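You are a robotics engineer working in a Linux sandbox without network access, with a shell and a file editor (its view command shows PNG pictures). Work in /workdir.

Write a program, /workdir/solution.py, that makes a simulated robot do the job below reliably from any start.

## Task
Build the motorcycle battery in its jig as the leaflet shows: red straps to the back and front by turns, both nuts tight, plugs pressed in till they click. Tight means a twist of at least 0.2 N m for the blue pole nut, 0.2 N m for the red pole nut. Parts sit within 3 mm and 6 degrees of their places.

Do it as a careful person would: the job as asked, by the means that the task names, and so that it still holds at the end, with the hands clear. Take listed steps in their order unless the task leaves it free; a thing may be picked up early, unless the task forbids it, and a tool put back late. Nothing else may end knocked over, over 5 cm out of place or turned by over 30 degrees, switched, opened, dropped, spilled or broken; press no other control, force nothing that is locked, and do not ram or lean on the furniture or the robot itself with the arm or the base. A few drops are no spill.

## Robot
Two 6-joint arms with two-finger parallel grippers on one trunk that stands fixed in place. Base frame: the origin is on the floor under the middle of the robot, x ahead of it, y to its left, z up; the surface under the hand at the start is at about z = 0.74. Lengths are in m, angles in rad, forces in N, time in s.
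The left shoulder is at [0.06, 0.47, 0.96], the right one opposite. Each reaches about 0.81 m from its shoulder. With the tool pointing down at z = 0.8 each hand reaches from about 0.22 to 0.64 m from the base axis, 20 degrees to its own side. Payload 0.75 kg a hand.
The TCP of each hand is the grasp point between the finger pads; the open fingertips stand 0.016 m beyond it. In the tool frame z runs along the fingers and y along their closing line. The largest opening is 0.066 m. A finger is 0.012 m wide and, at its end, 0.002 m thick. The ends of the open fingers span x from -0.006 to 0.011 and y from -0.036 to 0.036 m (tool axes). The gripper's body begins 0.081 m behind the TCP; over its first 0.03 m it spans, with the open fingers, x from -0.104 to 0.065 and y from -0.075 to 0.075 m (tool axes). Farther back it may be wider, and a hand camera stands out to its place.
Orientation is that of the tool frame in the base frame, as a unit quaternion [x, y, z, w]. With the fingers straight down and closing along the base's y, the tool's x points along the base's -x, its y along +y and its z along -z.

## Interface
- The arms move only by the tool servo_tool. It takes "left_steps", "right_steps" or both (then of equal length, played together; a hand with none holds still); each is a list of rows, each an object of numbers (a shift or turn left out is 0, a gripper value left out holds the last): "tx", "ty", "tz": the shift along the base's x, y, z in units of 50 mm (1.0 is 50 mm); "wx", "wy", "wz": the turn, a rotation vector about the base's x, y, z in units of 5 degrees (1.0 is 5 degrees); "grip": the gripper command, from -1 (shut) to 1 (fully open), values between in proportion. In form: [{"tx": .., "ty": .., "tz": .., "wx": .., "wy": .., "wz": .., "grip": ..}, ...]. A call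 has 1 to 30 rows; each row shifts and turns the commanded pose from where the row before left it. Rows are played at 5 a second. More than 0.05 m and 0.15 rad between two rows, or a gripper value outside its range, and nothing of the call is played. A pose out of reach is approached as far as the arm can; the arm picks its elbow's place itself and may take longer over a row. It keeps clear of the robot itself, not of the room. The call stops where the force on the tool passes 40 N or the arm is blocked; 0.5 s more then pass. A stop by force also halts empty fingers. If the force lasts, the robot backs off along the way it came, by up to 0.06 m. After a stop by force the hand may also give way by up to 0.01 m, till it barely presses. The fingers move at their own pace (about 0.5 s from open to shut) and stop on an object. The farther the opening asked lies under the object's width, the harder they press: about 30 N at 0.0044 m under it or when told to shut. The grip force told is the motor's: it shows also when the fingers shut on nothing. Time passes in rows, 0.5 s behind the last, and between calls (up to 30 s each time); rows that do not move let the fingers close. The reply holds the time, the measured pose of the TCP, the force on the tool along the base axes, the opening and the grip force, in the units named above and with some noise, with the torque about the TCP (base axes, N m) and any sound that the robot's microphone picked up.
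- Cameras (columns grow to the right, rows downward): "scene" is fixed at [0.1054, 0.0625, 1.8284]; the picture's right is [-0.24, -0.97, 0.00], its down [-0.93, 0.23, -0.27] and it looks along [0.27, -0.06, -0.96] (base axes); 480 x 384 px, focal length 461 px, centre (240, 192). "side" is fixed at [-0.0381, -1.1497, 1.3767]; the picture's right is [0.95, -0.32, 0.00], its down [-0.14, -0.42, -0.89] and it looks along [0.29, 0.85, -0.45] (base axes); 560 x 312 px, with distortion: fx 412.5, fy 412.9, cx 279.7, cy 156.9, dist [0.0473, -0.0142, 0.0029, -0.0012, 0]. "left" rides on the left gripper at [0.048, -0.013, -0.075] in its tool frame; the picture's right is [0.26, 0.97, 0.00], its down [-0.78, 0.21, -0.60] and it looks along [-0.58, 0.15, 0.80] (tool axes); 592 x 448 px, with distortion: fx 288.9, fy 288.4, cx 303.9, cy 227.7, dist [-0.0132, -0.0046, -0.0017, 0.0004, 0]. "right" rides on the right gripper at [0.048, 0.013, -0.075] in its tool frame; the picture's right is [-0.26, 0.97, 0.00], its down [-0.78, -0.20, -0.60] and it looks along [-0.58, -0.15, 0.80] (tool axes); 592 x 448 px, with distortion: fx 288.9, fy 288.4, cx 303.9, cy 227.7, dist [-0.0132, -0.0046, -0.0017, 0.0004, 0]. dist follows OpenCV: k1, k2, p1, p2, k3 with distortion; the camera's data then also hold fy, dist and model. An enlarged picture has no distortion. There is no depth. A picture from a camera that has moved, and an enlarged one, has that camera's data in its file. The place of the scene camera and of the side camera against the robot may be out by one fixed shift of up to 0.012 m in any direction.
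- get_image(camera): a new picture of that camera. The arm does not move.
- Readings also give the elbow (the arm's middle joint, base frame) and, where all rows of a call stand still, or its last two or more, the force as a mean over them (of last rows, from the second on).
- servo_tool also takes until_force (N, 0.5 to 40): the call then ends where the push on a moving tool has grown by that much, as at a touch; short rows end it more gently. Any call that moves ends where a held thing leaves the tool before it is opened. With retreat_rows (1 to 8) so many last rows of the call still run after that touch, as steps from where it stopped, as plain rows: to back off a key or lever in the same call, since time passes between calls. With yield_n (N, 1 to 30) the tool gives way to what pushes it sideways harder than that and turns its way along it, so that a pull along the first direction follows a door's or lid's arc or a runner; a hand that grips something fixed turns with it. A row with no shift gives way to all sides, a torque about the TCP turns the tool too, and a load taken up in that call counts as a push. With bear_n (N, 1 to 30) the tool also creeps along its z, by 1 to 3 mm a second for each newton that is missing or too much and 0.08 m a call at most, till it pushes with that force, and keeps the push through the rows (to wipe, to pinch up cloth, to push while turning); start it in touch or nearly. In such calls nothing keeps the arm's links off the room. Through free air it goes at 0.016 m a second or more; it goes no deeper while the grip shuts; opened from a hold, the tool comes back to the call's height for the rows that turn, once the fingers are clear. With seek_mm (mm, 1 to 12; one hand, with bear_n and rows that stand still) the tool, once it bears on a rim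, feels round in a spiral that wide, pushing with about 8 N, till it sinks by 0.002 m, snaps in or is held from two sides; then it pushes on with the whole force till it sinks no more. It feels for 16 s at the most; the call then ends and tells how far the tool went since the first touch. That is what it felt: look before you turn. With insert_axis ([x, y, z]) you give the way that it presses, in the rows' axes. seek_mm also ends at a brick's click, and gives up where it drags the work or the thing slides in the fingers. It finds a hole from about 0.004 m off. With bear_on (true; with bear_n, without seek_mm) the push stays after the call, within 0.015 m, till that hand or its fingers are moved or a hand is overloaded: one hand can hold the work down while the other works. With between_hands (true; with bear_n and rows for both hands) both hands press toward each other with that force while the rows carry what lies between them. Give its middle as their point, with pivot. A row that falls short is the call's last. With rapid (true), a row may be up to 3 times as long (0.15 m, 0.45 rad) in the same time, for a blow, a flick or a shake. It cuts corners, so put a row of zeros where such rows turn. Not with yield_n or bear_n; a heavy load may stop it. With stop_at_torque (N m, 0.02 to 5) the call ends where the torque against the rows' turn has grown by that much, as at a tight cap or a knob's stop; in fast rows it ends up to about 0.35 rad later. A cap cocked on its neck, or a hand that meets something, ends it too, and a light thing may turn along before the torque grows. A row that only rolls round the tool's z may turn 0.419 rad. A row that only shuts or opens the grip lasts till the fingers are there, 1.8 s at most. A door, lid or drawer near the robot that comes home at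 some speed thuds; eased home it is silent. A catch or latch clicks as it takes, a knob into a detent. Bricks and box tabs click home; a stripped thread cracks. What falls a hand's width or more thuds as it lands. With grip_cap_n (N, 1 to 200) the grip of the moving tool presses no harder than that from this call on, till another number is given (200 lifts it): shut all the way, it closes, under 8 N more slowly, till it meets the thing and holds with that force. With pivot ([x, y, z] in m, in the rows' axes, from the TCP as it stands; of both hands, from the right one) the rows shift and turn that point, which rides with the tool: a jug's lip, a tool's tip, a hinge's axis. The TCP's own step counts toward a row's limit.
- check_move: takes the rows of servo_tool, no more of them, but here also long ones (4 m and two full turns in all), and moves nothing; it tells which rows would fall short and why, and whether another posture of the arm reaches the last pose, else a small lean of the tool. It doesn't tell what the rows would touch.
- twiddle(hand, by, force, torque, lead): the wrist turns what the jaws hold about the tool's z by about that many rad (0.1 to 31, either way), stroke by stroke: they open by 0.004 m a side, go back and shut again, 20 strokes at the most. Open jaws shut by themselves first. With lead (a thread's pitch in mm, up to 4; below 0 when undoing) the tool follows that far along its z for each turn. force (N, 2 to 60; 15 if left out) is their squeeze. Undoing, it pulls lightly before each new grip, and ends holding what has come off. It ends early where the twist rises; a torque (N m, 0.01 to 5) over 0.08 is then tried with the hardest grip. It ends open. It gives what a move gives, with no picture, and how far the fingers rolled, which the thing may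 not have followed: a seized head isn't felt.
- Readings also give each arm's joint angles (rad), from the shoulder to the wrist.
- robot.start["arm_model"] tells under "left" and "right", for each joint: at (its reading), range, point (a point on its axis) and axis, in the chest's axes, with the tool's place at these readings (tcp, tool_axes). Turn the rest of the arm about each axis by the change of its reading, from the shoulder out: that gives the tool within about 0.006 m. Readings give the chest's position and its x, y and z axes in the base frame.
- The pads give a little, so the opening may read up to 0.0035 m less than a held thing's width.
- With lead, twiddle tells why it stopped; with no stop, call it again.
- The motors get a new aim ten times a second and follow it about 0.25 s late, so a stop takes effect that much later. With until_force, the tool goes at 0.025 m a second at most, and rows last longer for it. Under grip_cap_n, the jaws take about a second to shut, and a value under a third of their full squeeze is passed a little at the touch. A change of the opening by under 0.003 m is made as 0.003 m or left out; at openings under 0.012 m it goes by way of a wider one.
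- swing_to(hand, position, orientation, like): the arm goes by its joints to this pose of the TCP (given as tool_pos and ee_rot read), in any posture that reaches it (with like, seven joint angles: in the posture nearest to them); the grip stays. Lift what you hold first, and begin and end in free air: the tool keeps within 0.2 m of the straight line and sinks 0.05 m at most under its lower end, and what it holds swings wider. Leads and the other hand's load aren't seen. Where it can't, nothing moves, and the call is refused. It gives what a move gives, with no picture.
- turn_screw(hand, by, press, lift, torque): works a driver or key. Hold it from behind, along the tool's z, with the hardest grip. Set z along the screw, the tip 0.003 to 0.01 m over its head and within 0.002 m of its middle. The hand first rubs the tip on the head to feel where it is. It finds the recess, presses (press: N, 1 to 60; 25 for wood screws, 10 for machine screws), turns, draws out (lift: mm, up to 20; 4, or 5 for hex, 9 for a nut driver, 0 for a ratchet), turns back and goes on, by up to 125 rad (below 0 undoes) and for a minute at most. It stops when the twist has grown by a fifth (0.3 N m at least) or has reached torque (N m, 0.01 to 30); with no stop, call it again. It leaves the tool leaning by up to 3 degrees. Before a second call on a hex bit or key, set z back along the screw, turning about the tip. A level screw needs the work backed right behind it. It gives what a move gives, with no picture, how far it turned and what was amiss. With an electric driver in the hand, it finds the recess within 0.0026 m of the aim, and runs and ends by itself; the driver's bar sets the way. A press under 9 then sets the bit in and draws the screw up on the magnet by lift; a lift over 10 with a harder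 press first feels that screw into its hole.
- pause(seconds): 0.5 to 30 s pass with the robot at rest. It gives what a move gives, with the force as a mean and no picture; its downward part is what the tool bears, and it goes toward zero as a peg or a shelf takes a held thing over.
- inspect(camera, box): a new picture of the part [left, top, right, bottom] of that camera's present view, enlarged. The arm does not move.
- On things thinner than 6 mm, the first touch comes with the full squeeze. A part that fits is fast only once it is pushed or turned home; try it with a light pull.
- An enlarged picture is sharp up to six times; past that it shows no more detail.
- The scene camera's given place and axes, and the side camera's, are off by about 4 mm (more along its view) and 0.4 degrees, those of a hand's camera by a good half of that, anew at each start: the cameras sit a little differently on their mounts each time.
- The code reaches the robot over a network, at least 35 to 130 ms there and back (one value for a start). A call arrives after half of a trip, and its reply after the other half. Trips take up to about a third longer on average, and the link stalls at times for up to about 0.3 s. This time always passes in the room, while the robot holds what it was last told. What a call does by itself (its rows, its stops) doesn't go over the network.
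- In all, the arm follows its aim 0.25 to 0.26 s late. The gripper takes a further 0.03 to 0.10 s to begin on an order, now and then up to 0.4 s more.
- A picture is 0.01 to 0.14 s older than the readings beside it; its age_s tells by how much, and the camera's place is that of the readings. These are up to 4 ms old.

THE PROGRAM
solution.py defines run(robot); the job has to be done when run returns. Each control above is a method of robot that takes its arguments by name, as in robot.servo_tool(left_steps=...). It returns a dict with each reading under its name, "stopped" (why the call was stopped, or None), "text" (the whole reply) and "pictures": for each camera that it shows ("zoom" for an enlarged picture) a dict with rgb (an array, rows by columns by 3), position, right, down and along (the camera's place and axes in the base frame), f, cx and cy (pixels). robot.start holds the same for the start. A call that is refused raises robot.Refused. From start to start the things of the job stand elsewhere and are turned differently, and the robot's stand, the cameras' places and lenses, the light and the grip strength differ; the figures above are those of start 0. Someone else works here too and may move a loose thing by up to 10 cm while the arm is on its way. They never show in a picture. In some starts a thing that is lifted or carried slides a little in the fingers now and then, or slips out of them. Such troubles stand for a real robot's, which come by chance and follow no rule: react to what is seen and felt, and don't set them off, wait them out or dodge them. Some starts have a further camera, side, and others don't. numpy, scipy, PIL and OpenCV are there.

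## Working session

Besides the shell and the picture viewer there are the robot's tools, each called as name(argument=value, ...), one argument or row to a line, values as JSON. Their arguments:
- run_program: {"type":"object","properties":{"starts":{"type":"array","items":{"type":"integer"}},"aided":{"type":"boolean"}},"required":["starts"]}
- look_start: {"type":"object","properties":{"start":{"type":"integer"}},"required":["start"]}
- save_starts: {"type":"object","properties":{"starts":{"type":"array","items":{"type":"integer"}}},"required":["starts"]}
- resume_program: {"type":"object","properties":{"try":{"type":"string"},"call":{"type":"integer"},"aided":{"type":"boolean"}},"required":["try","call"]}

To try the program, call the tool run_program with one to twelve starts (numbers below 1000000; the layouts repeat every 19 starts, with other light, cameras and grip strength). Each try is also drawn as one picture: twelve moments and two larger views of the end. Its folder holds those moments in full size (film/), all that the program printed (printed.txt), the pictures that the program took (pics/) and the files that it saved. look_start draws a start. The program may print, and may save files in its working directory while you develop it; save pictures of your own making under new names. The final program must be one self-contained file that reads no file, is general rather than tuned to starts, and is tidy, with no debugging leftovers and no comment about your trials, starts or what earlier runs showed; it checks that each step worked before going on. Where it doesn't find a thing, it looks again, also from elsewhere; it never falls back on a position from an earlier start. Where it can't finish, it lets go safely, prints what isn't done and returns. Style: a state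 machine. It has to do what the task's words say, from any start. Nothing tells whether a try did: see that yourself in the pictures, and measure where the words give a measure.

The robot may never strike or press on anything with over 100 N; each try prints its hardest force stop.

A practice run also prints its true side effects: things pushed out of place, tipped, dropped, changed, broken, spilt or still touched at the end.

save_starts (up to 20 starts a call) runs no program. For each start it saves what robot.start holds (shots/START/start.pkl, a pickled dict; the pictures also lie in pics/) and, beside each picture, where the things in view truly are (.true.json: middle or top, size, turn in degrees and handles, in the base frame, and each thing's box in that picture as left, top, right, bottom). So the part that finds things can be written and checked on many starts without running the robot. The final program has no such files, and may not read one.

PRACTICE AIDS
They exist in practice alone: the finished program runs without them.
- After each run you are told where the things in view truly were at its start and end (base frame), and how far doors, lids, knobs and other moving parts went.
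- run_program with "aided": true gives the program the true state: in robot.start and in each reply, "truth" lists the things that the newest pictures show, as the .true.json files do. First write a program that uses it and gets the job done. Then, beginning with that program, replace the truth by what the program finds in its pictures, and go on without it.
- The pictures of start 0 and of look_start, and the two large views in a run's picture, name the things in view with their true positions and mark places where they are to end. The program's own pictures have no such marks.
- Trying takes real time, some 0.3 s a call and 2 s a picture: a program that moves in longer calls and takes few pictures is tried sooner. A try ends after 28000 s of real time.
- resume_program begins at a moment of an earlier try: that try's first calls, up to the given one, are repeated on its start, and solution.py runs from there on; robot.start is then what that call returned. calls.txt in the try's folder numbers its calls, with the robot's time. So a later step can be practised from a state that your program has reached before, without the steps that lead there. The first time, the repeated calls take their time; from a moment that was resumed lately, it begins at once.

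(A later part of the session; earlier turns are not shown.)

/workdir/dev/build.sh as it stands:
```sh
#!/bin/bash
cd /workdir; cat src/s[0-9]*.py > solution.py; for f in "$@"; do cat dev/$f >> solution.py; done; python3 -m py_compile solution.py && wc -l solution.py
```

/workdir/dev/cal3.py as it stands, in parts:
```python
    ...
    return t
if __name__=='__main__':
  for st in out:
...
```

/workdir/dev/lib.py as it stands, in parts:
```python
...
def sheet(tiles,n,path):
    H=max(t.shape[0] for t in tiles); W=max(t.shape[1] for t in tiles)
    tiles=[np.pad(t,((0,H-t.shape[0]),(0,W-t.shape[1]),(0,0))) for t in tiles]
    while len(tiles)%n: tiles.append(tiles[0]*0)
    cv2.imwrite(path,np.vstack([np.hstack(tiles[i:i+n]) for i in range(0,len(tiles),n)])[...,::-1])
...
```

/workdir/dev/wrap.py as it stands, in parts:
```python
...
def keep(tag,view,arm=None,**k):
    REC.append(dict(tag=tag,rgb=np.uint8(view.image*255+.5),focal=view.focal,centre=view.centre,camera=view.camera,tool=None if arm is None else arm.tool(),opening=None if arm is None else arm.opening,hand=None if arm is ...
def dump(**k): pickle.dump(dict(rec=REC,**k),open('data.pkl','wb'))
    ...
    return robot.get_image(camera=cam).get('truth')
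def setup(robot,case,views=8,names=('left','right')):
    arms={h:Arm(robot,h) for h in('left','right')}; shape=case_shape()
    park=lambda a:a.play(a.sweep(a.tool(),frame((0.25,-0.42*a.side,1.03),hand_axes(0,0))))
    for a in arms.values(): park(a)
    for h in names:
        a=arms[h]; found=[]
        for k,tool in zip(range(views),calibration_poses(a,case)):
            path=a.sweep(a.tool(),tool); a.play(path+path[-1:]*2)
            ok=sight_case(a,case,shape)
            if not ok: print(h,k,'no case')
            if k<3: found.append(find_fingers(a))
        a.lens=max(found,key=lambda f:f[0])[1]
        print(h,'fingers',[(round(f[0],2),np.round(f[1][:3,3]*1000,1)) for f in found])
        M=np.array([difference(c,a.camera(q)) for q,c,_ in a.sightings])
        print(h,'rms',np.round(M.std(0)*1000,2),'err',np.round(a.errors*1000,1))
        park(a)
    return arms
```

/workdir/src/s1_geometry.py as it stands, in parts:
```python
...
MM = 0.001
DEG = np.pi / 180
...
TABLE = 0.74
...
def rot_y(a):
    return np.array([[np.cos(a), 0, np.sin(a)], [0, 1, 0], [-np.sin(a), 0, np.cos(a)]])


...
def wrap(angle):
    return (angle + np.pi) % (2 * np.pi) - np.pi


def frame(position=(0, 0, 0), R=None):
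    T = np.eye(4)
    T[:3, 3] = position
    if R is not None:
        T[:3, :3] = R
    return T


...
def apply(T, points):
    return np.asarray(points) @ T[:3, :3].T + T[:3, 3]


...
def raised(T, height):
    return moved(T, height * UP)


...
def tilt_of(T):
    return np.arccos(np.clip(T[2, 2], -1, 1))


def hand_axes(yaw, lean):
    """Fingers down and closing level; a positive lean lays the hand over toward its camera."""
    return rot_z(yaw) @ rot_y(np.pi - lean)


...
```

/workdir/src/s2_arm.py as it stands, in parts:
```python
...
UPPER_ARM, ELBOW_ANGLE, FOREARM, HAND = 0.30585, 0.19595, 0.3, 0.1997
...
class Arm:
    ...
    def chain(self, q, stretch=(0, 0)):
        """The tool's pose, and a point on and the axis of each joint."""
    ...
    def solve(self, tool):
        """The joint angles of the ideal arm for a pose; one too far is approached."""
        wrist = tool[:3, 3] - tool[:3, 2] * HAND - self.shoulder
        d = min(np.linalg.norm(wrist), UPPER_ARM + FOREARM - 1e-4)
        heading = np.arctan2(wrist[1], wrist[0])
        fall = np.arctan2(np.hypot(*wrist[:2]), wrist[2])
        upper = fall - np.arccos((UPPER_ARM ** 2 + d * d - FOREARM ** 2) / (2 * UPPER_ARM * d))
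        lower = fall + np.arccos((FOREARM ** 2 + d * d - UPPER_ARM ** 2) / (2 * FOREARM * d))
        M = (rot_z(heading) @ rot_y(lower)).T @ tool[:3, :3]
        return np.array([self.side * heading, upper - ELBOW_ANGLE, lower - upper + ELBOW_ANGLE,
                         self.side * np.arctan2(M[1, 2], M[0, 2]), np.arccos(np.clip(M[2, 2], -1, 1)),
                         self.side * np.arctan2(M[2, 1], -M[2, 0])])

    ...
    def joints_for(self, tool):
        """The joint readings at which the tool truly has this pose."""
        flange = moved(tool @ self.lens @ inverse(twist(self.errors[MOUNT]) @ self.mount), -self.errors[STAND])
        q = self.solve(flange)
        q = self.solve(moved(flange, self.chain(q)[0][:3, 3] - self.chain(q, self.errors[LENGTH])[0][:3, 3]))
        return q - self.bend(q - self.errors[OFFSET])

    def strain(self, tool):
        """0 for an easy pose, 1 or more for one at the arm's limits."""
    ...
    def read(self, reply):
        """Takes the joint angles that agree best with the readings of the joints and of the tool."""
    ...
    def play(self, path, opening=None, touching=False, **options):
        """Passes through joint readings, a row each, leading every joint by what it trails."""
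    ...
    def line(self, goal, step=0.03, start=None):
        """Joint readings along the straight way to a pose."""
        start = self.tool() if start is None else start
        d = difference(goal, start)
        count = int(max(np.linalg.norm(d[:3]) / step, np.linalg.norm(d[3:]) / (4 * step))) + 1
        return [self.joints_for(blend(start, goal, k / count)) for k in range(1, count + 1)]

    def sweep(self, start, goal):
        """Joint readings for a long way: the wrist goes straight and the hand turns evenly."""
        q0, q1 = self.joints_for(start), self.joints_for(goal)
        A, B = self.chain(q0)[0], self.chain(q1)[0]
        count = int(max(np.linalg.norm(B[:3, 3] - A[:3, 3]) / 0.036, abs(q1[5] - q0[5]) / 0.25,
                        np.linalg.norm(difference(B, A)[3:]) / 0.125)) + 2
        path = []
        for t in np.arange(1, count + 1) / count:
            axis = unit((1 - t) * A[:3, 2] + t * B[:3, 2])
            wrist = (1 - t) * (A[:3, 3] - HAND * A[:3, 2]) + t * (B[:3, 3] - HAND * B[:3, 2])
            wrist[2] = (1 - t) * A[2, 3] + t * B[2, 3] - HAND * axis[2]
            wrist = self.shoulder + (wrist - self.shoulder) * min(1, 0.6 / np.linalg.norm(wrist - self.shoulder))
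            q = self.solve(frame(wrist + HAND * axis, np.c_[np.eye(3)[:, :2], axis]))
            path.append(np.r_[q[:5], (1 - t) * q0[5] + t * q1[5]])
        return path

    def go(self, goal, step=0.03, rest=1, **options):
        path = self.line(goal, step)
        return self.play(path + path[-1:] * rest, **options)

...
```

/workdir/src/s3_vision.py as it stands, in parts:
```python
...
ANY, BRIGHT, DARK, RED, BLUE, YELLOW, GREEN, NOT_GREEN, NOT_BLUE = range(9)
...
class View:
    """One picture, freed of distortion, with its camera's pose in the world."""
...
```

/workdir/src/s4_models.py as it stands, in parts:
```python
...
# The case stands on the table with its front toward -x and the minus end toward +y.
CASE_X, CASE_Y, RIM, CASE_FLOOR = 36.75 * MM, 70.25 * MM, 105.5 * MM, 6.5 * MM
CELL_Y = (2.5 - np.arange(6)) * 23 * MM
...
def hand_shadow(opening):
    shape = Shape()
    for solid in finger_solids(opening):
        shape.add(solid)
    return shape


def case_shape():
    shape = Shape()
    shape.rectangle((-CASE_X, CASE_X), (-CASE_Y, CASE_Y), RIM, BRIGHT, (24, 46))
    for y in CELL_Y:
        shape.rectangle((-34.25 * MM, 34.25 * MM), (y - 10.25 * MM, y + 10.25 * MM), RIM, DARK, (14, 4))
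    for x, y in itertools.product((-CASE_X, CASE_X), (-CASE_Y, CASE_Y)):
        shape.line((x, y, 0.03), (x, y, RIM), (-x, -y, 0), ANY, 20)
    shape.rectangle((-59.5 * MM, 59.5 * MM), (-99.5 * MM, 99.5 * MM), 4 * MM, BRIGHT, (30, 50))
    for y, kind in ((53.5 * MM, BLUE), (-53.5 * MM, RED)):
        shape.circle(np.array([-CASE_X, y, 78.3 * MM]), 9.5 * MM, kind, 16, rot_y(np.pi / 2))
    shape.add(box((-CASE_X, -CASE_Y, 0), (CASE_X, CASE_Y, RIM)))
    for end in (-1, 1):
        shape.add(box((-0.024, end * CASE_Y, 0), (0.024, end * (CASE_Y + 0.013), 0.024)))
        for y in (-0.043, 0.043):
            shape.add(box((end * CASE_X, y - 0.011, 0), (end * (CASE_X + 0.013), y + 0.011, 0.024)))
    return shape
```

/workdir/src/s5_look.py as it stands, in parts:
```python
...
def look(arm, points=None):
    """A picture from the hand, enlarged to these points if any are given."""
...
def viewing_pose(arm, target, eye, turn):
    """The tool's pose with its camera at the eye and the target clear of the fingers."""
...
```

View /workdir/runs/012_start15/film.png

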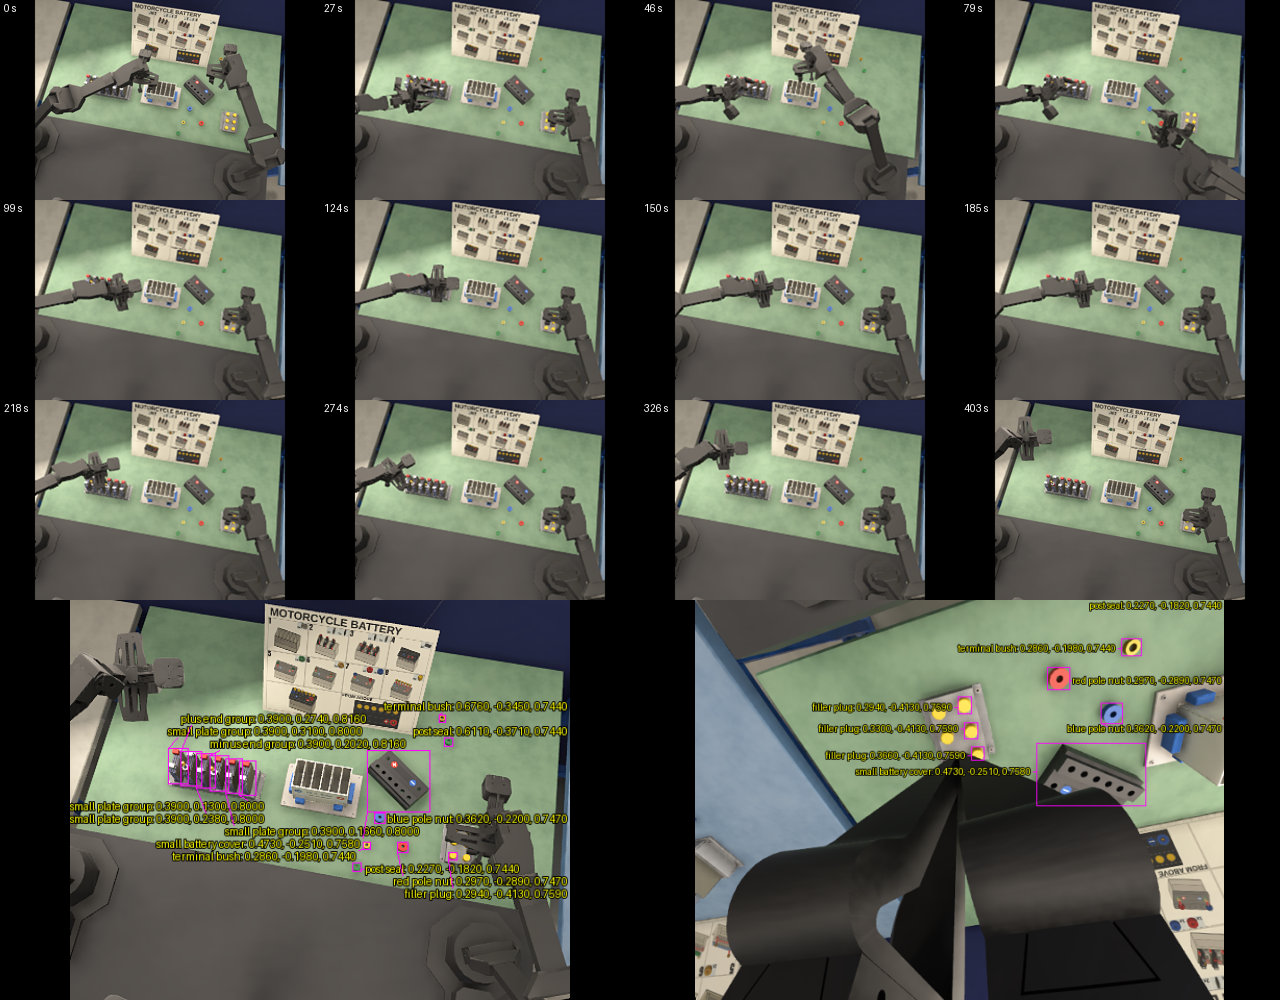

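```bash
cd /workdir; cat >> dev/wrap.py <<'EOF'
class Logged:
    def __init__(s,robot): s.r=robot; s.start=robot.start; s.Refused=robot.Refused; s.f=open('log.txt','w'); s.n=0; s.last=None
    def __getattr__(s,name):
        def call(**k):
            s.n+=1
            rep=getattr(s.r,name)(**k)
            if 'truth' in rep: s.last=rep['truth']
            h='left' if 'left_steps' in k or k.get('hand')=='left' else 'right'
            kk={a:b for a,b in k.items() if not a.endswith('_steps')}
            if h+'_steps' in k:
                rows=k[h+'_steps']; tot=[sum(r.get(a,0) for r in rows)*m for a,m in zip(('tx','ty','tz','wx','wy','wz'),(50,50,50,5,5,5))]
                kk['rows']=len(rows); kk['sum']=np.round(tot,1).tolist(); kk['g']=[round(r['grip'],2) for r in rows if 'grip' in r]
            if h+'_tool_pos' in rep:
                extra=[l for l in rep['text'].split('\n') if not l.startswith(('left_','right_','time_s','chest'))]
                s.f.write('%d %.1f %s %s %s | pos %s q %s F %s T %s open %.4f gf %.1f stop %s | %s\n'%(s.n,rep['time_s'],name,h,kk,rep[h+'_tool_pos'],rep[h+'_joint angles'],rep[h+'_contact_force'],rep[h+'_torque'],rep[h+'_opening'],rep[h+'_gripper_force'],rep['stopped'],' '.join(extra)[:500]))
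            else: s.f.write('%d %s %s\n'%(s.n,name,kk))
            s.f.flush()
            return rep
        return call
    def note(s,*a): s.f.write('# '+' '.join(map(str,a))+'\n'); s.f.flush()
EOF
cat > dev/x2.py <<'EOF'
def run(robot):
    robot=Logged(robot)
    T=robot.start['truth']; g=[t for t in T if t['name']=='minus end group'][0]['centre']
    case=frame((g[0]+.02,g[1]-.282,TABLE)); t0=time.time()
    arms=setup(robot,case,names=('left',))
EOF
dev/build.sh wrap.py x2.py
```

```text
782 solution.py
```

run_program(
  starts=[15],
  aided=true,
)

```text
start 15: the program ran to its end; ended at 42 s after 25 calls; force stops 0; side effects: none; picture: runs/013_start15/film.png
truly, at the start (base frame, m): minus end group middle [0.39, 0.202, 0.816], turned -90.0 degrees; small plate group middle [0.39, 0.31, 0.8], turned -90.0 degrees; small plate group middle [0.39, 0.13, 0.8], turned -90.0 degrees; small plate group middle [0.39, 0.238, 0.8], turned -90.0 degrees; small plate group middle [0.39, 0.166, 0.8], turned -90.0 degrees; plus end group middle [0.39, 0.274, 0.816], turned 90.0 degrees; small battery cover middle [0.473, -0.251, 0.758], turned 52.0 degrees; post seal middle [0.227, -0.182, 0.744], turned 164.0 degrees; terminal bush middle [0.676, -0.345, 0.744], turned 126.0 degrees; post seal middle [0.611, -0.371, 0.744], turned 140.0 degrees; terminal bush middle [0.286, -0.198, 0.744], turned -169.0 degrees; blue pole nut middle [0.362, -0.22, 0.747], turned -62.0 degrees; red pole nut middle [0.297, -0.289, 0.747], turned -64.0 degrees; filler plug middle [0.294, -0.413, 0.759], turned -90.0 degrees; filler plug middle [0.33, -0.413, 0.759], turned -90.0 degrees; filler plug middle [0.366, -0.413, 0.759], turned -90.0 degrees
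truly, at the end (base frame, m): minus end group middle [0.39, 0.202, 0.816], turned -90.0 degrees; small plate group middle [0.39, 0.31, 0.8], turned -90.0 degrees; small plate group middle [0.39, 0.13, 0.8], turned -90.0 degrees; small plate group middle [0.39, 0.238, 0.8], turned -90.0 degrees; small plate group middle [0.39, 0.166, 0.8], turned -90.0 degrees; plus end group middle [0.39, 0.274, 0.816], turned 90.0 degrees; small battery cover middle [0.473, -0.251, 0.758], turned 52.0 degrees; post seal middle [0.227, -0.182, 0.744], turned 164.0 degrees; terminal bush middle [0.676, -0.345, 0.744], turned 126.0 degrees; post seal middle [0.611, -0.371, 0.744], turned 140.0 degrees; terminal bush middle [0.286, -0.198, 0.744], turned -169.0 degrees; blue pole nut middle [0.362, -0.22, 0.747], turned -62.0 degrees; red pole nut middle [0.297, -0.289, 0.747], turned -64.0 degrees; filler plug middle [0.294, -0.413, 0.759], turned -90.0 degrees; filler plug middle [0.33, -0.413, 0.759], turned -90.0 degrees; filler plug middle [0.366, -0.413, 0.759], turned -90.0 degrees
left fingers [(np.float64(0.53), array([ 49.1, -12.9, -73.2])), (np.float64(0.89), array([ 48.6, -12.3, -71.7])), (np.float64(0.96), array([ 48.6, -12.2, -71.7]))]
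left rms [0.78 0.33 0.47 1.12 3.01 1.05] err [ 11.3  -4.3   5.7 -24.7  27.5 -23.    0.    0.1  -0.   -1.2   5.1   0.    8.8 -20.7  -2.8  -0.2   0.2   1.3   1.9   4.1   2.1   7.2   0.4]
```

```bash
cd /workdir; grep servo runs/013_start15/log.txt | cut -c1-520; python3 - <<'EOF'
import pickle
s=pickle.load(open('/workdir/shots/15/start.pkl','rb'))
for h in ('left','right'): print(s['arm_model'][h]['range'])
EOF
```

```text
1 3.2 servo_tool left {'rows': 13, 'sum': [-103.6, 403.1, 25.3, 0.2, -0.4, 0.4], 'g': []} | pos [0.2499, 0.4197, 1.0286] q [0.264, -0.539, 0.0, 2.176, -0.003, 1.504, 0.265] F [1.5, 0.2, 0.3] T [0.01, -0.08, 0.04] open 0.0660 gf 0.1 stop None | left joints allow a turn about the tool's z of: [3.316, -2.793]
2 5.3 servo_tool right {'rows': 7, 'sum': [-154.7, -105.6, -31.4, 0.1, -0.5, -0.1], 'g': []} | pos [0.2503, -0.4202, 1.0302] q [0.255, -0.539, 0.0, 2.171, 0.002, 1.508, 0.257] F [1.4, 0.6, 0.6] T [0.03, -0.03, 0.0] open 0.0660 gf 0.1 stop None | right joints allow a turn about the tool's z of: [2.793, -3.316]
3 10.1 servo_tool left {'rows': 18, 'sum': [81.3, -496.9, -56.7, -19.7, -18.7, 27.1], 'g': []} | pos [0.3265, -0.0747, 0.9627] q [1.216, 0.756, 0.0, 0.789, -0.321, 1.319, 1.758] F [-0.5, 4.7, -0.9] T [-0.04, 0.0, -0.02] open 0.0660 gf 0.0 stop None | left joints allow a turn about the tool's z of: [4.712, -1.222]
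6 15.1 servo_tool left {'rows': 19, 'sum': [36.5, 200.4, 14.5, -14.2, -14.1, -77.5], 'g': []} | pos [0.3666, 0.1243, 0.9754] q [0.595, 0.117, 0.0, 1.927, 0.937, 0.792, -0.864] F [1.3, -1.1, -0.5] T [0.0, -0.03, 0.03] open 0.0660 gf 0.0 stop None | left joints allow a turn about the tool's z of: [2.094, -3.84]
9 21.0 servo_tool left {'rows': 24, 'sum': [63.0, 161.2, 3.1, -38.4, 121.1, 74.7], 'g': []} | pos [0.4262, 0.2858, 0.9867] q [-0.019, 0.213, 0.0, 2.079, 1.407, 1.326, 0.904] F [-2.4, 0.5, 0.1] T [0.08, -0.03, 0.02] open 0.0660 gf 0.0 stop None | left joints allow a turn about the tool's z of: [3.84, -2.094]
12 27.4 servo_tool left {'rows': 30, 'sum': [-155.2, -161.2, 33.4, -0.2, -36.9, 26.5], 'g': []} | pos [0.282, 0.1341, 1.0182] q [0.981, -0.302, 0.0, 2.405, 2.868, 0.047, -0.885] F [-0.3, 1.0, -1.0] T [-0.06, -0.02, -0.03] open 0.0660 gf 0.0 stop None | left hand out of reach, approached as far as the arm can: row 26 (row 26: joint 4 at its end (1 is at the shoulder); short by 0.003 m and 0.052 rad) left joints allow a turn about the tool's z of: [2.269, -4.014]
13 28.9 servo_tool left {'rows': 10, 'sum': [-54.5, -41.6, 5.7, 8.2, -1.1, 4.8], 'g': []} | pos [0.2807, 0.133, 1.018] q [0.99, -0.302, 0.0, 2.403, 3.049, 0.042, -0.681] F [-1.1, 1.1, -1.7] T [0.0, -0.06, -0.03] open 0.0660 gf 0.1 stop None | left hand out of reach, approached as far as the arm can: row 4 (row 4: joint 4 at its end (1 is at the shoulder); short by 0.021 m and 0.087 rad) left joints allow a turn about the tool's z of: [2.618, -3.665]
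15 31.4 servo_tool left {'rows': 30, 'sum': [-27.8, -4.2, 32.2, -79.7, 144.5, 90.8], 'g': []} | pos [0.279, 0.134, 1.0205] q [0.993, -0.312, 0.0, 2.391, 3.082, 0.002, 0.333] F [0.3, -1.0, 0.2] T [0.04, 0.05, 0.03] open 0.0660 gf 0.1 stop None | left hand out of reach, approached as far as the arm can: row 8 (row 8: joint 4 at its end (1 is at the shoulder); short by 0.002 m and 0.07 rad) left joints allow a turn about the tool's z of: [6.283, -2.618]
16 34.9 servo_tool left {'rows': 13, 'sum': [-27.6, -1.8, 11.4, 3.6, 17.8, 16.8], 'g': []} | pos [0.2515, 0.1323, 1.0326] q [1.185, -0.319, 0.0, 2.215, 2.602, -0.511, 1.236] F [0.8, 0.2, -0.5] T [-0.05, -0.02, -0.02] open 0.0660 gf 0.0 stop None | left joints allow a turn about the tool's z of: [4.189, -1.745]
18 37.5 servo_tool left {'rows': 30, 'sum': [200.7, -45.4, -36.9, -34.4, 130.8, 78.3], 'g': []} | pos [0.2831, 0.113, 1.0354] q [1.028, -0.225, 0.0, 2.112, 3.061, -0.443, 1.592] F [-1.5, 1.9, -0.8] T [-0.09, -0.01, 0.0] open 0.0660 gf 0.2 stop None | left hand out of reach, approached as far as the arm can: row 8 (row 8: joint 4 at its end (1 is at the shoulder); short by 0.004 m and 0.052 rad) left joints allow a turn about the tool's z of: [4.538, -1.396]
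19 38.3 servo_tool left {'rows': 3, 'sum': [9.4, 0.0, -1.7, 0.8, 2.6, 0.4], 'g': []} | pos [0.2843, 0.112, 1.0354] q [1.028, -0.218, 0.0, 2.098, 3.058, -0.461, 1.6] F [-1.1, 2.4, -0.7] T [-0.04, -0.02, -0.04] open 0.0660 gf 0.1 stop None | left hand out of reach, approached as far as the arm can: row 1 (row 1: joint 4 at its end (1 is at the shoulder); short by 0.008 m and 0.035 rad) left joints allow a turn about the tool's z of: [4.538, -1.396]
21 39.5 servo_tool left {'rows': 22, 'sum': [195.6, 65.6, 12.4, -17.0, 86.0, 31.6], 'g': []} | pos [0.2862, 0.1116, 1.0362] q [1.023, -0.215, 0.0, 2.094, 3.07, -0.461, 1.628] F [-0.6, 1.4, -0.9] T [0.0, 0.01, -0.01] open 0.0660 gf 0.1 stop None | left hand out of reach, approached as far as the arm can: row 1 (row 1: joint 4 at its end (1 is at the shoulder); short by 0.005 m and 0.052 rad) left joints allow a turn about the tool's z of: [4.712, -1.396]
23 40.7 servo_tool left {'rows': 22, 'sum': [166.4, -20.6, -53.0, -17.7, 92.5, 39.9], 'g': []} | pos [0.2888, 0.1091, 1.0362] q [1.023, -0.204, 0.0, 2.084, 3.061, -0.457, 1.707] F [-1.2, 2.0, -1.2] T [0.05, 0.05, -0.01] open 0.0660 gf 0.1 stop None | left hand out of reach, approached as far as the arm can: row 1 (row 1: joint 4 at its end (1 is at the shoulder); short by 0.005 m and 0.07 rad) left joints allow a turn about the tool's z of: [4.712, -1.222]
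25 42.0 servo_tool left {'rows': 22, 'sum': [-45.9, 331.1, -3.8, 0.7, 75.8, 127.3], 'g': []} | pos [0.2883, 0.1203, 1.0472] q [1.007, -0.253, 0.0, 2.103, 3.072, -0.469, 1.885] F [0.2, -1.4, -0.9] T [-0.07, -0.07, -0.01] open 0.0660 gf 0.0 stop None | left hand out of reach, approached as far as the arm can: row 2 (row 2: joint 4 at its end (1 is at the shoulder); short by 0.008 m and 0.07 rad) left joints allow a turn about the tool's z of: [4.887, -1.047]
[[-3.05433, 3.05433], [-1.81514, 1.22173], [0.0, 0.0], [0.03491, 3.10669], [-3.05433, 3.05433], [-1.8326, 2.19911], [-3.05433, 3.05433]]
[[-3.05433, 3.05433], [-1.81514, 1.22173], [0.0, 0.0], [0.03491, 3.10669], [-3.05433, 3.05433], [-1.8326, 2.19911], [-3.05433, 3.05433]]
```

```bash
cd /workdir; python3 - <<'EOF'
import re
s=open('src/s2_arm.py').read()
a=s.index("    def sweep(self"); b=s.index("    def go(self")
s=s[:a]+'''    def sweep(self, goal, low=np.zeros(3), **options):
        """A long way by the joints, on which a point of the tool does not sink below the straight line."""
        q0, q1 = self.q, self.joints_for(goal)
        A, B = self.chain(q0)[0], self.chain(q1)[0]
        turns = np.abs(q1 - q0)
        count = int(max(np.linalg.norm(B[:3, 3] - A[:3, 3]) / 0.036, turns[3:].sum() / 0.2, turns.max() / 0.13)) + 2
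        path = []
        for t in np.arange(1, count + 1) / count:
            q = (1 - t) * q0 + t * q1
            tool = self.chain(q)[0]
            dip = ((1 - t) * apply(A, low) + t * apply(B, low) - apply(tool, low))[2]
            path.append(np.r_[self.solve(raised(tool, dip))[:3], q[3:]] if dip > 0.002 else q)
        return self.play(path + path[-1:] * 2, **options)

'''+s[b:]
s=s.replace("d = min(np.linalg.norm(wrist), UPPER_ARM + FOREARM - 1e-4)","d = min(np.linalg.norm(wrist), UPPER_ARM + FOREARM - 0.003)")
open('src/s2_arm.py','w').write(s)
s=open('src/s4_models.py').read()
s=s.replace("105.5 * MM, 6.5 * MM","107.5 * MM, 8.5 * MM").replace("99.5 * MM), 4 * MM, BRIGHT","99.5 * MM), 6 * MM, BRIGHT").replace("78.3 * MM","80.3 * MM").replace("0.024)))","0.026)))").replace("(x, y, 0.03)","(x, y, 0.032)")
open('src/s4_models.py','w').write(s)
s=open('dev/wrap.py').read()
s=s.replace("park=lambda a:a.play(a.sweep(a.tool(),frame((0.25,-0.42*a.side,1.03),hand_axes(0,0))))","pass")
s=s.replace("path=a.sweep(a.tool(),tool); a.play(path+path[-1:]*2)","a.sweep(tool)")
s=s.replace("def setup(","def park(a): a.sweep(frame((0.25,-0.42*a.side,1.03),hand_axes(0,0)))\ndef case_of(robot):\n    g=[t for t in robot.start['truth'] if t['name']=='minus end group'][0]['centre']\n    return frame((g[0]+.017,g[1]-.264,TABLE))\ndef setup(")
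s=s.replace("(round(f[0],2),","(round(float(f[0]),2),")
open('dev/wrap.py','w').write(s)
EOF
cat > dev/x3.py <<'EOF'
def closeup(a,tag,target,size,az,el,dist,zmin=0.0):
    eye=target+dist*np.array([np.cos(az)*np.cos(el),np.sin(az)*np.cos(el),np.sin(el)])
    c=[viewing_pose(a,target,eye,t) for t in np.arange(-3.1,3.2,0.2)]
    c=[t for t in c if a.strain(t)<0.9 and t[2,3]>zmin]
    if not c: print('skip',tag,az,el); return
    tool=min(c,key=lambda t:tilt_of(t@frame(R=rot_y(np.pi)))+a.strain(t))
    hi=lambda T:frame((T[0,3],T[1,3],max(T[2,3],0.96)),T[:3,:3])
    if a.tool()[2,3]<0.95: a.go(hi(a.tool()))
    a.sweep(hi(tool)); a.go(tool,rest=3)
    keep(tag,look(a,target+np.array(list(itertools.product(*[(-s,s) for s in size])))),a)
def run(robot):
    robot=Logged(robot); T=robot.start['truth']; case=case_of(robot)
    arms=setup(robot,case); L,R=arms['left'],arms['right']
    get=lambda n:[np.array(t['centre']) for t in T if t['name']==n]
    g=sorted(get('small plate group'),key=lambda p:p[1])
    for az,el in((-90,40),(-130,40),(-50,45),(180,45)): closeup(L,'plain0',g[0],(.035,.012,.056),az*DEG,el*DEG,0.2,0.88)
    for az,el in((90,40),(140,35)): closeup(L,'plain3',g[3],(.035,.012,.056),az*DEG,el*DEG,0.2,0.88)
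    for n in('minus end group','plus end group'):
        for az,el in((180,35),(-90,60),(120,50),(0,70)): closeup(L,n,get(n)[0]+(0,0,0.045),(.035,.02,.03),az*DEG,el*DEG,0.15,0.9)
    L.go(raised(L.tool(),0.05)); park(L)
    for az,el in((180,45),(-90,45),(0,55),(90,60),(-135,85)): closeup(R,'cover',get('small battery cover')[0],(.07,.07,.02),az*DEG,el*DEG,0.2,0.86)
    for n in('post seal','terminal bush','blue pole nut','red pole nut','filler plug'):
        p=min(get(n),key=lambda p:abs(np.hypot(p[0]-.06,p[1]+.47)-.35))
        for az,el in((-150,35),(-30,60),(-90,85)): closeup(R,n,p,(.015,.015,.012) if 'plug' not in n else (.05,.04,.012),az*DEG,el*DEG,0.16,0.8)
    R.go(raised(R.tool(),0.1)); park(R)
    dump(truth=T,case=case)
EOF
dev/build.sh wrap.py x3.py
```

```text
805 solution.py
```

run_program(
  starts=[0,3],
  aided=true,
)

```text
start 0: the program ran to its end; ended at 354 s after 166 calls; force stops 0; side effects: none; picture: runs/014_start0/film.png
truly, at the start (base frame, m): minus end group middle [0.39, 0.302, 0.816], turned -90.0 degrees; small plate group middle [0.39, 0.41, 0.8], turned -90.0 degrees; small plate group middle [0.39, 0.23, 0.8], turned -90.0 degrees; small plate group middle [0.39, 0.338, 0.8], turned -90.0 degrees; small plate group middle [0.39, 0.266, 0.8], turned -90.0 degrees; plus end group middle [0.39, 0.374, 0.816], turned 90.0 degrees; small battery cover middle [0.424, -0.155, 0.758], turned -174.0 degrees; post seal middle [0.257, 0.112, 0.744], turned -129.0 degrees; terminal bush middle [0.246, -0.205, 0.744], turned 84.0 degrees; post seal middle [0.337, -0.44, 0.744], turned 69.0 degrees; terminal bush middle [0.519, 0.029, 0.744], turned -179.0 degrees; blue pole nut middle [0.377, -0.248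, 0.747], turned 30.0 degrees; red pole nut middle [0.306, -0.234, 0.747], turned -73.0 degrees; filler plug middle [0.294, -0.313, 0.759], turned -90.0 degrees; filler plug middle [0.33, -0.313, 0.759], turned -90.0 degrees; filler plug middle [0.366, -0.313, 0.759], turned -90.0 degrees
truly, at the end (base frame, m): minus end group middle [0.39, 0.302, 0.816], turned -90.0 degrees; small plate group middle [0.39, 0.41, 0.8], turned -90.0 degrees; small plate group middle [0.39, 0.23, 0.8], turned -90.0 degrees; small plate group middle [0.39, 0.338, 0.8], turned -90.0 degrees; small plate group middle [0.39, 0.266, 0.8], turned -90.0 degrees; plus end group middle [0.39, 0.374, 0.816], turned 90.0 degrees; small battery cover middle [0.513, -0.172, 0.758], turned -176.0 degrees; post seal middle [0.257, 0.112, 0.744], turned -129.0 degrees; terminal bush middle [0.246, -0.205, 0.744], turned 84.0 degrees; post seal middle [0.337, -0.44, 0.744], turned 69.0 degrees; terminal bush middle [0.519, 0.029, 0.744], turned -179.0 degrees; blue pole nut middle [0.377, -0.248, 0.747], turned 30.0 degrees; red pole nut middle [0.306, -0.234, 0.747], turned -73.0 degrees; filler plug middle [0.294, -0.313, 0.759], turned -90.0 degrees; filler plug middle [0.33, -0.313, 0.759], turned -90.0 degrees; filler plug middle [0.366, -0.313, 0.759], turned -90.0 degrees
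left fingers [(0.95, array([ 48.4, -11.7, -74.9])), (0.94, array([ 48.4, -11.6, -74.9])), (0.95, array([ 48.4, -11.6, -74.9]))]
left rms [0.39 0.44 0.19 1.   1.81 0.85] err [-19.4  -4.2   7.6  77.5  30.5 -46.    0.    0.4  -2.5  -6.5  -5.   -0.    4.6   2.9  -0.   -1.   -0.2   0.8   2.1  -0.1  -2.6  -1.2   0.7]
right fingers [(0.94, array([ 48.5,  15.1, -76.2])), (0.99, array([ 48.5,  15.1, -76.3])), (0.96, array([ 48.4,  15.1, -76.2]))]
right rms [0.54 0.27 0.3  0.66 2.98 1.43] err [  8.7  -0.9   3.  -15.    5.1   4.    0.    0.2  -0.7   8.6   9.8   0.    0.1  -1.9   2.2   0.1   0.2   0.1   1.7  -0.3  -3.4   2.5   0.1]
skip cover 3.141592653589793 0.7853981633974483
skip cover -1.5707963267948966 0.7853981633974483
skip post seal -2.6179938779914944 0.6108652381980153
skip blue pole nut -2.6179938779914944 0.6108652381980153
skip filler plug -2.6179938779914944 0.6108652381980153

start 3: the program ran to its end; ended at 392 s after 170 calls; force stops 0; side effects: none; picture: runs/014_start3/film.png
truly, at the start (base frame, m): minus end group middle [0.44, 0.302, 0.816], turned -90.0 degrees; small plate group middle [0.44, 0.41, 0.8], turned -90.0 degrees; small plate group middle [0.44, 0.23, 0.8], turned -90.0 degrees; small plate group middle [0.44, 0.338, 0.8], turned -90.0 degrees; small plate group middle [0.44, 0.266, 0.8], turned -90.0 degrees; plus end group middle [0.44, 0.374, 0.816], turned 90.0 degrees; small battery cover middle [0.331, -0.038, 0.758], turned 67.0 degrees; post seal middle [0.47, -0.105, 0.744], turned 80.0 degrees; terminal bush middle [0.37, -0.448, 0.744], turned -120.0 degrees; post seal middle [0.565, 0.091, 0.744], turned 84.0 degrees; terminal bush middle [0.517, -0.203, 0.744], turned -9.0 degrees; blue pole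 nut middle [0.427, -0.217, 0.747], turned -124.0 degrees; red pole nut middle [0.507, -0.244, 0.747], turned -98.0 degrees; filler plug middle [0.344, -0.313, 0.759], turned -90.0 degrees; filler plug middle [0.38, -0.313, 0.759], turned -90.0 degrees; filler plug middle [0.416, -0.313, 0.759], turned -90.0 degrees
truly, at the end (base frame, m): minus end group middle [0.44, 0.302, 0.816], turned -90.0 degrees; small plate group middle [0.44, 0.41, 0.8], turned -90.0 degrees; small plate group middle [0.44, 0.23, 0.8], turned -90.0 degrees; small plate group middle [0.44, 0.338, 0.8], turned -90.0 degrees; small plate group middle [0.44, 0.266, 0.8], turned -90.0 degrees; plus end group middle [0.44, 0.374, 0.816], turned 90.0 degrees; small battery cover middle [0.331, -0.038, 0.758], turned 67.0 degrees; post seal middle [0.47, -0.105, 0.744], turned 80.0 degrees; terminal bush middle [0.37, -0.448, 0.744], turned -120.0 degrees; post seal middle [0.565, 0.091, 0.744], turned 84.0 degrees; terminal bush middle [0.517, -0.203, 0.744], turned -9.0 degrees; blue pole nut middle [0.427, -0.217, 0.747], turned -124.0 degrees; red pole nut middle [0.507, -0.244, 0.747], turned -98.0 degrees; filler plug middle [0.344, -0.313, 0.759], turned -90.0 degrees; filler plug middle [0.38, -0.313, 0.759], turned -90.0 degrees; filler plug middle [0.416, -0.313, 0.759], turned -90.0 degrees
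left fingers [(0.96, array([ 49.6, -12.3, -74.3])), (0.96, array([ 49.6, -12.3, -74.3])), (0.94, array([ 49.7, -12.3, -74.3]))]
left rms [0.39 0.28 0.52 1.02 1.75 1.08] err [ 20.2   1.4   2.9 -69.  -10.6  60.5   0.    0.5  -0.2   2.7   3.7   0.   -3.3  -6.4   1.5  -1.1   0.6   1.2   0.6   1.2  -1.4  -3.   -0.9]
right fingers [(0.87, array([ 48.5,  12.3, -77.9])), (0.77, array([ 48.4,  12.3, -77.9])), (0.84, array([ 48.5,  12.3, -77.9]))]
right rms [0.3  0.39 0.88 1.8  1.75 1.08] err [  1.6  -2.5   8.4   8.2 -34.5  10.6   0.   -0.1  -0.4   3.5   0.8   0.   -5.2  -3.3   1.2  -0.5  -0.5   0.9  -0.3  -2.   -0.4  -2.3   0.2]
skip plain0 -0.8726646259971648 0.7853981633974483
skip cover 3.141592653589793 0.7853981633974483
skip cover -1.5707963267948966 0.7853981633974483
skip blue pole nut -2.6179938779914944 0.6108652381980153
skip red pole nut -2.6179938779914944 0.6108652381980153
skip filler plug -2.6179938779914944 0.6108652381980153
```

```bash
cd /workdir; cat > dev/show.py <<'EOF'
exec(open('/workdir/dev/lib.py').read())
def load(run): return pickle.load(open(f'/workdir/runs/{run}/data.pkl','rb'))
def view_of(r):
    v=View.__new__(View); v.focal=r['focal']; v.centre=r['centre']; v.image=r['rgb'].astype(np.float32)/255
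    v.size=np.array(r['rgb'].shape[1::-1]); v.camera=r['camera']; v.blockers=[]
    if r.get('tool') is not None: v.blockers.append((hand_shadow(r['opening']),r['tool'],1.2*MM))
    return v
def label(im,t):
    im=im.copy(); cv2.putText(im,t,(4,16),0,0.55,(0,0,0),3); cv2.putText(im,t,(4,16),0,0.55,(255,255,0),1); return im
if __name__=='__main__' and len(sys.argv)>2:
    R=load(sys.argv[1])['rec']; idx=eval(sys.argv[2]); n=int(sys.argv[3]); k=float(sys.argv[4]) if len(sys.argv)>4 else 1
    sheet([label(cv2.resize(R[i]['rgb'],None,fx=k,fy=k,interpolation=cv2.INTER_AREA),f"{i} {R[i]['tag']}") for i in idx if i<len(R)],n,'/workdir/pics/s.png'); print(len(R),[(i,r['tag']) for i,r in enumerate(R)] if len(sys.argv)>5 else '')
EOF
python3 dev/show.py 014_start0 "[0,1,2,3,4,6,7,10,12]" 3 0.9 1
```

```text
29 [(0, 'plain0'), (1, 'plain0'), (2, 'plain0'), (3, 'plain0'), (4, 'plain3'), (5, 'plain3'), (6, 'minus end group'), (7, 'minus end group'), (8, 'minus end group'), (9, 'minus end group'), (10, 'plus end group'), (11, 'plus end group'), (12, 'plus end group'), (13, 'plus end group'), (14, 'cover'), (15, 'cover'), (16, 'cover'), (17, 'post seal'), (18, 'post seal'), (19, 'terminal bush'), (20, 'terminal bush'), (21, 'terminal bush'), (22, 'blue pole nut'), (23, 'blue pole nut'), (24, 'red pole nut'), (25, 'red pole nut'), (26, 'red pole nut'), (27, 'filler plug'), (28, 'filler plug')]
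```

View /workdir/pics/s.png

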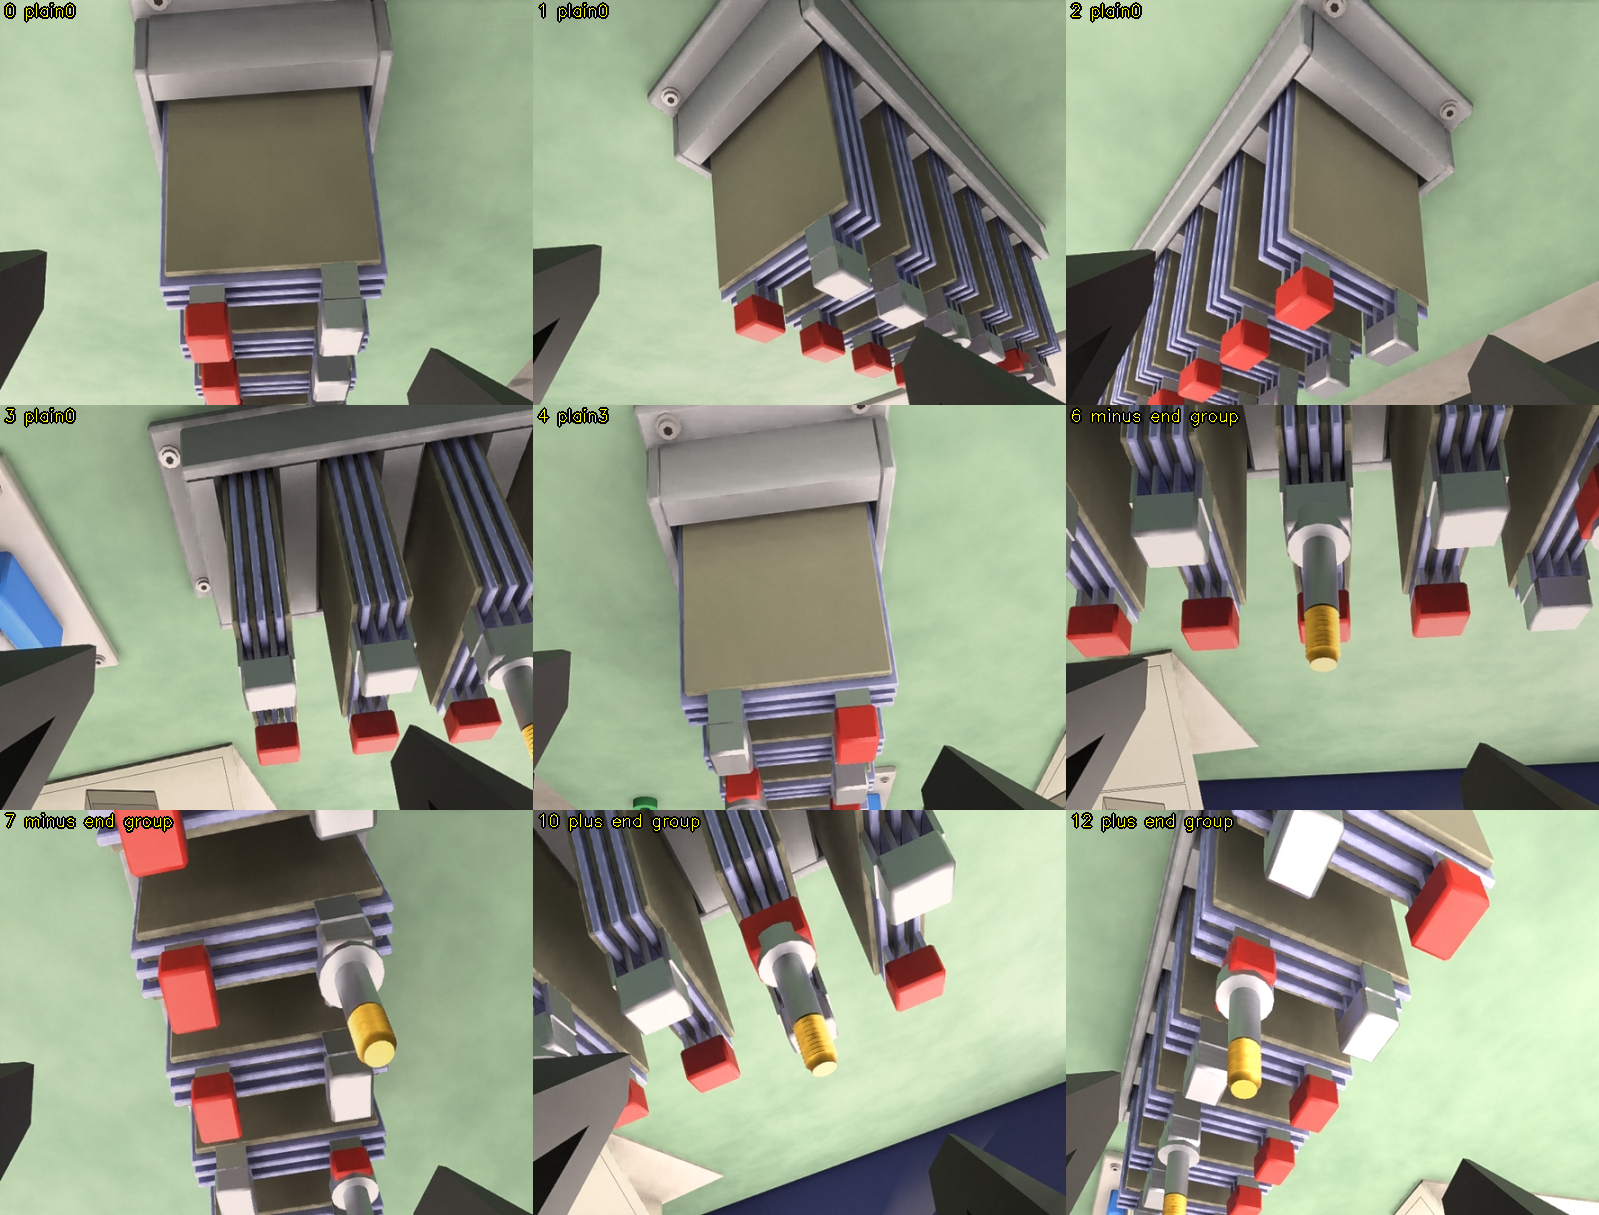

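```bash
cd /workdir; python3 dev/show.py 014_start0 "[14,15,16,17,18,19,20,22,24,25,27,28]" 4 0.7; cp pics/s.png pics/s0.png; python3 dev/show.py 014_start3 "[13,14,15,16,17,19,20,22,23,24,26,27]" 4 0.7 1
```

```text
29 
28 [(0, 'plain0'), (1, 'plain0'), (2, 'plain0'), (3, 'plain3'), (4, 'plain3'), (5, 'minus end group'), (6, 'minus end group'), (7, 'minus end group'), (8, 'minus end group'), (9, 'plus end group'), (10, 'plus end group'), (11, 'plus end group'), (12, 'plus end group'), (13, 'cover'), (14, 'cover'), (15, 'cover'), (16, 'post seal'), (17, 'post seal'), (18, 'post seal'), (19, 'terminal bush'), (20, 'terminal bush'), (21, 'terminal bush'), (22, 'blue pole nut'), (23, 'blue pole nut'), (24, 'red pole nut'), (25, 'red pole nut'), (26, 'filler plug'), (27, 'filler plug')]
```

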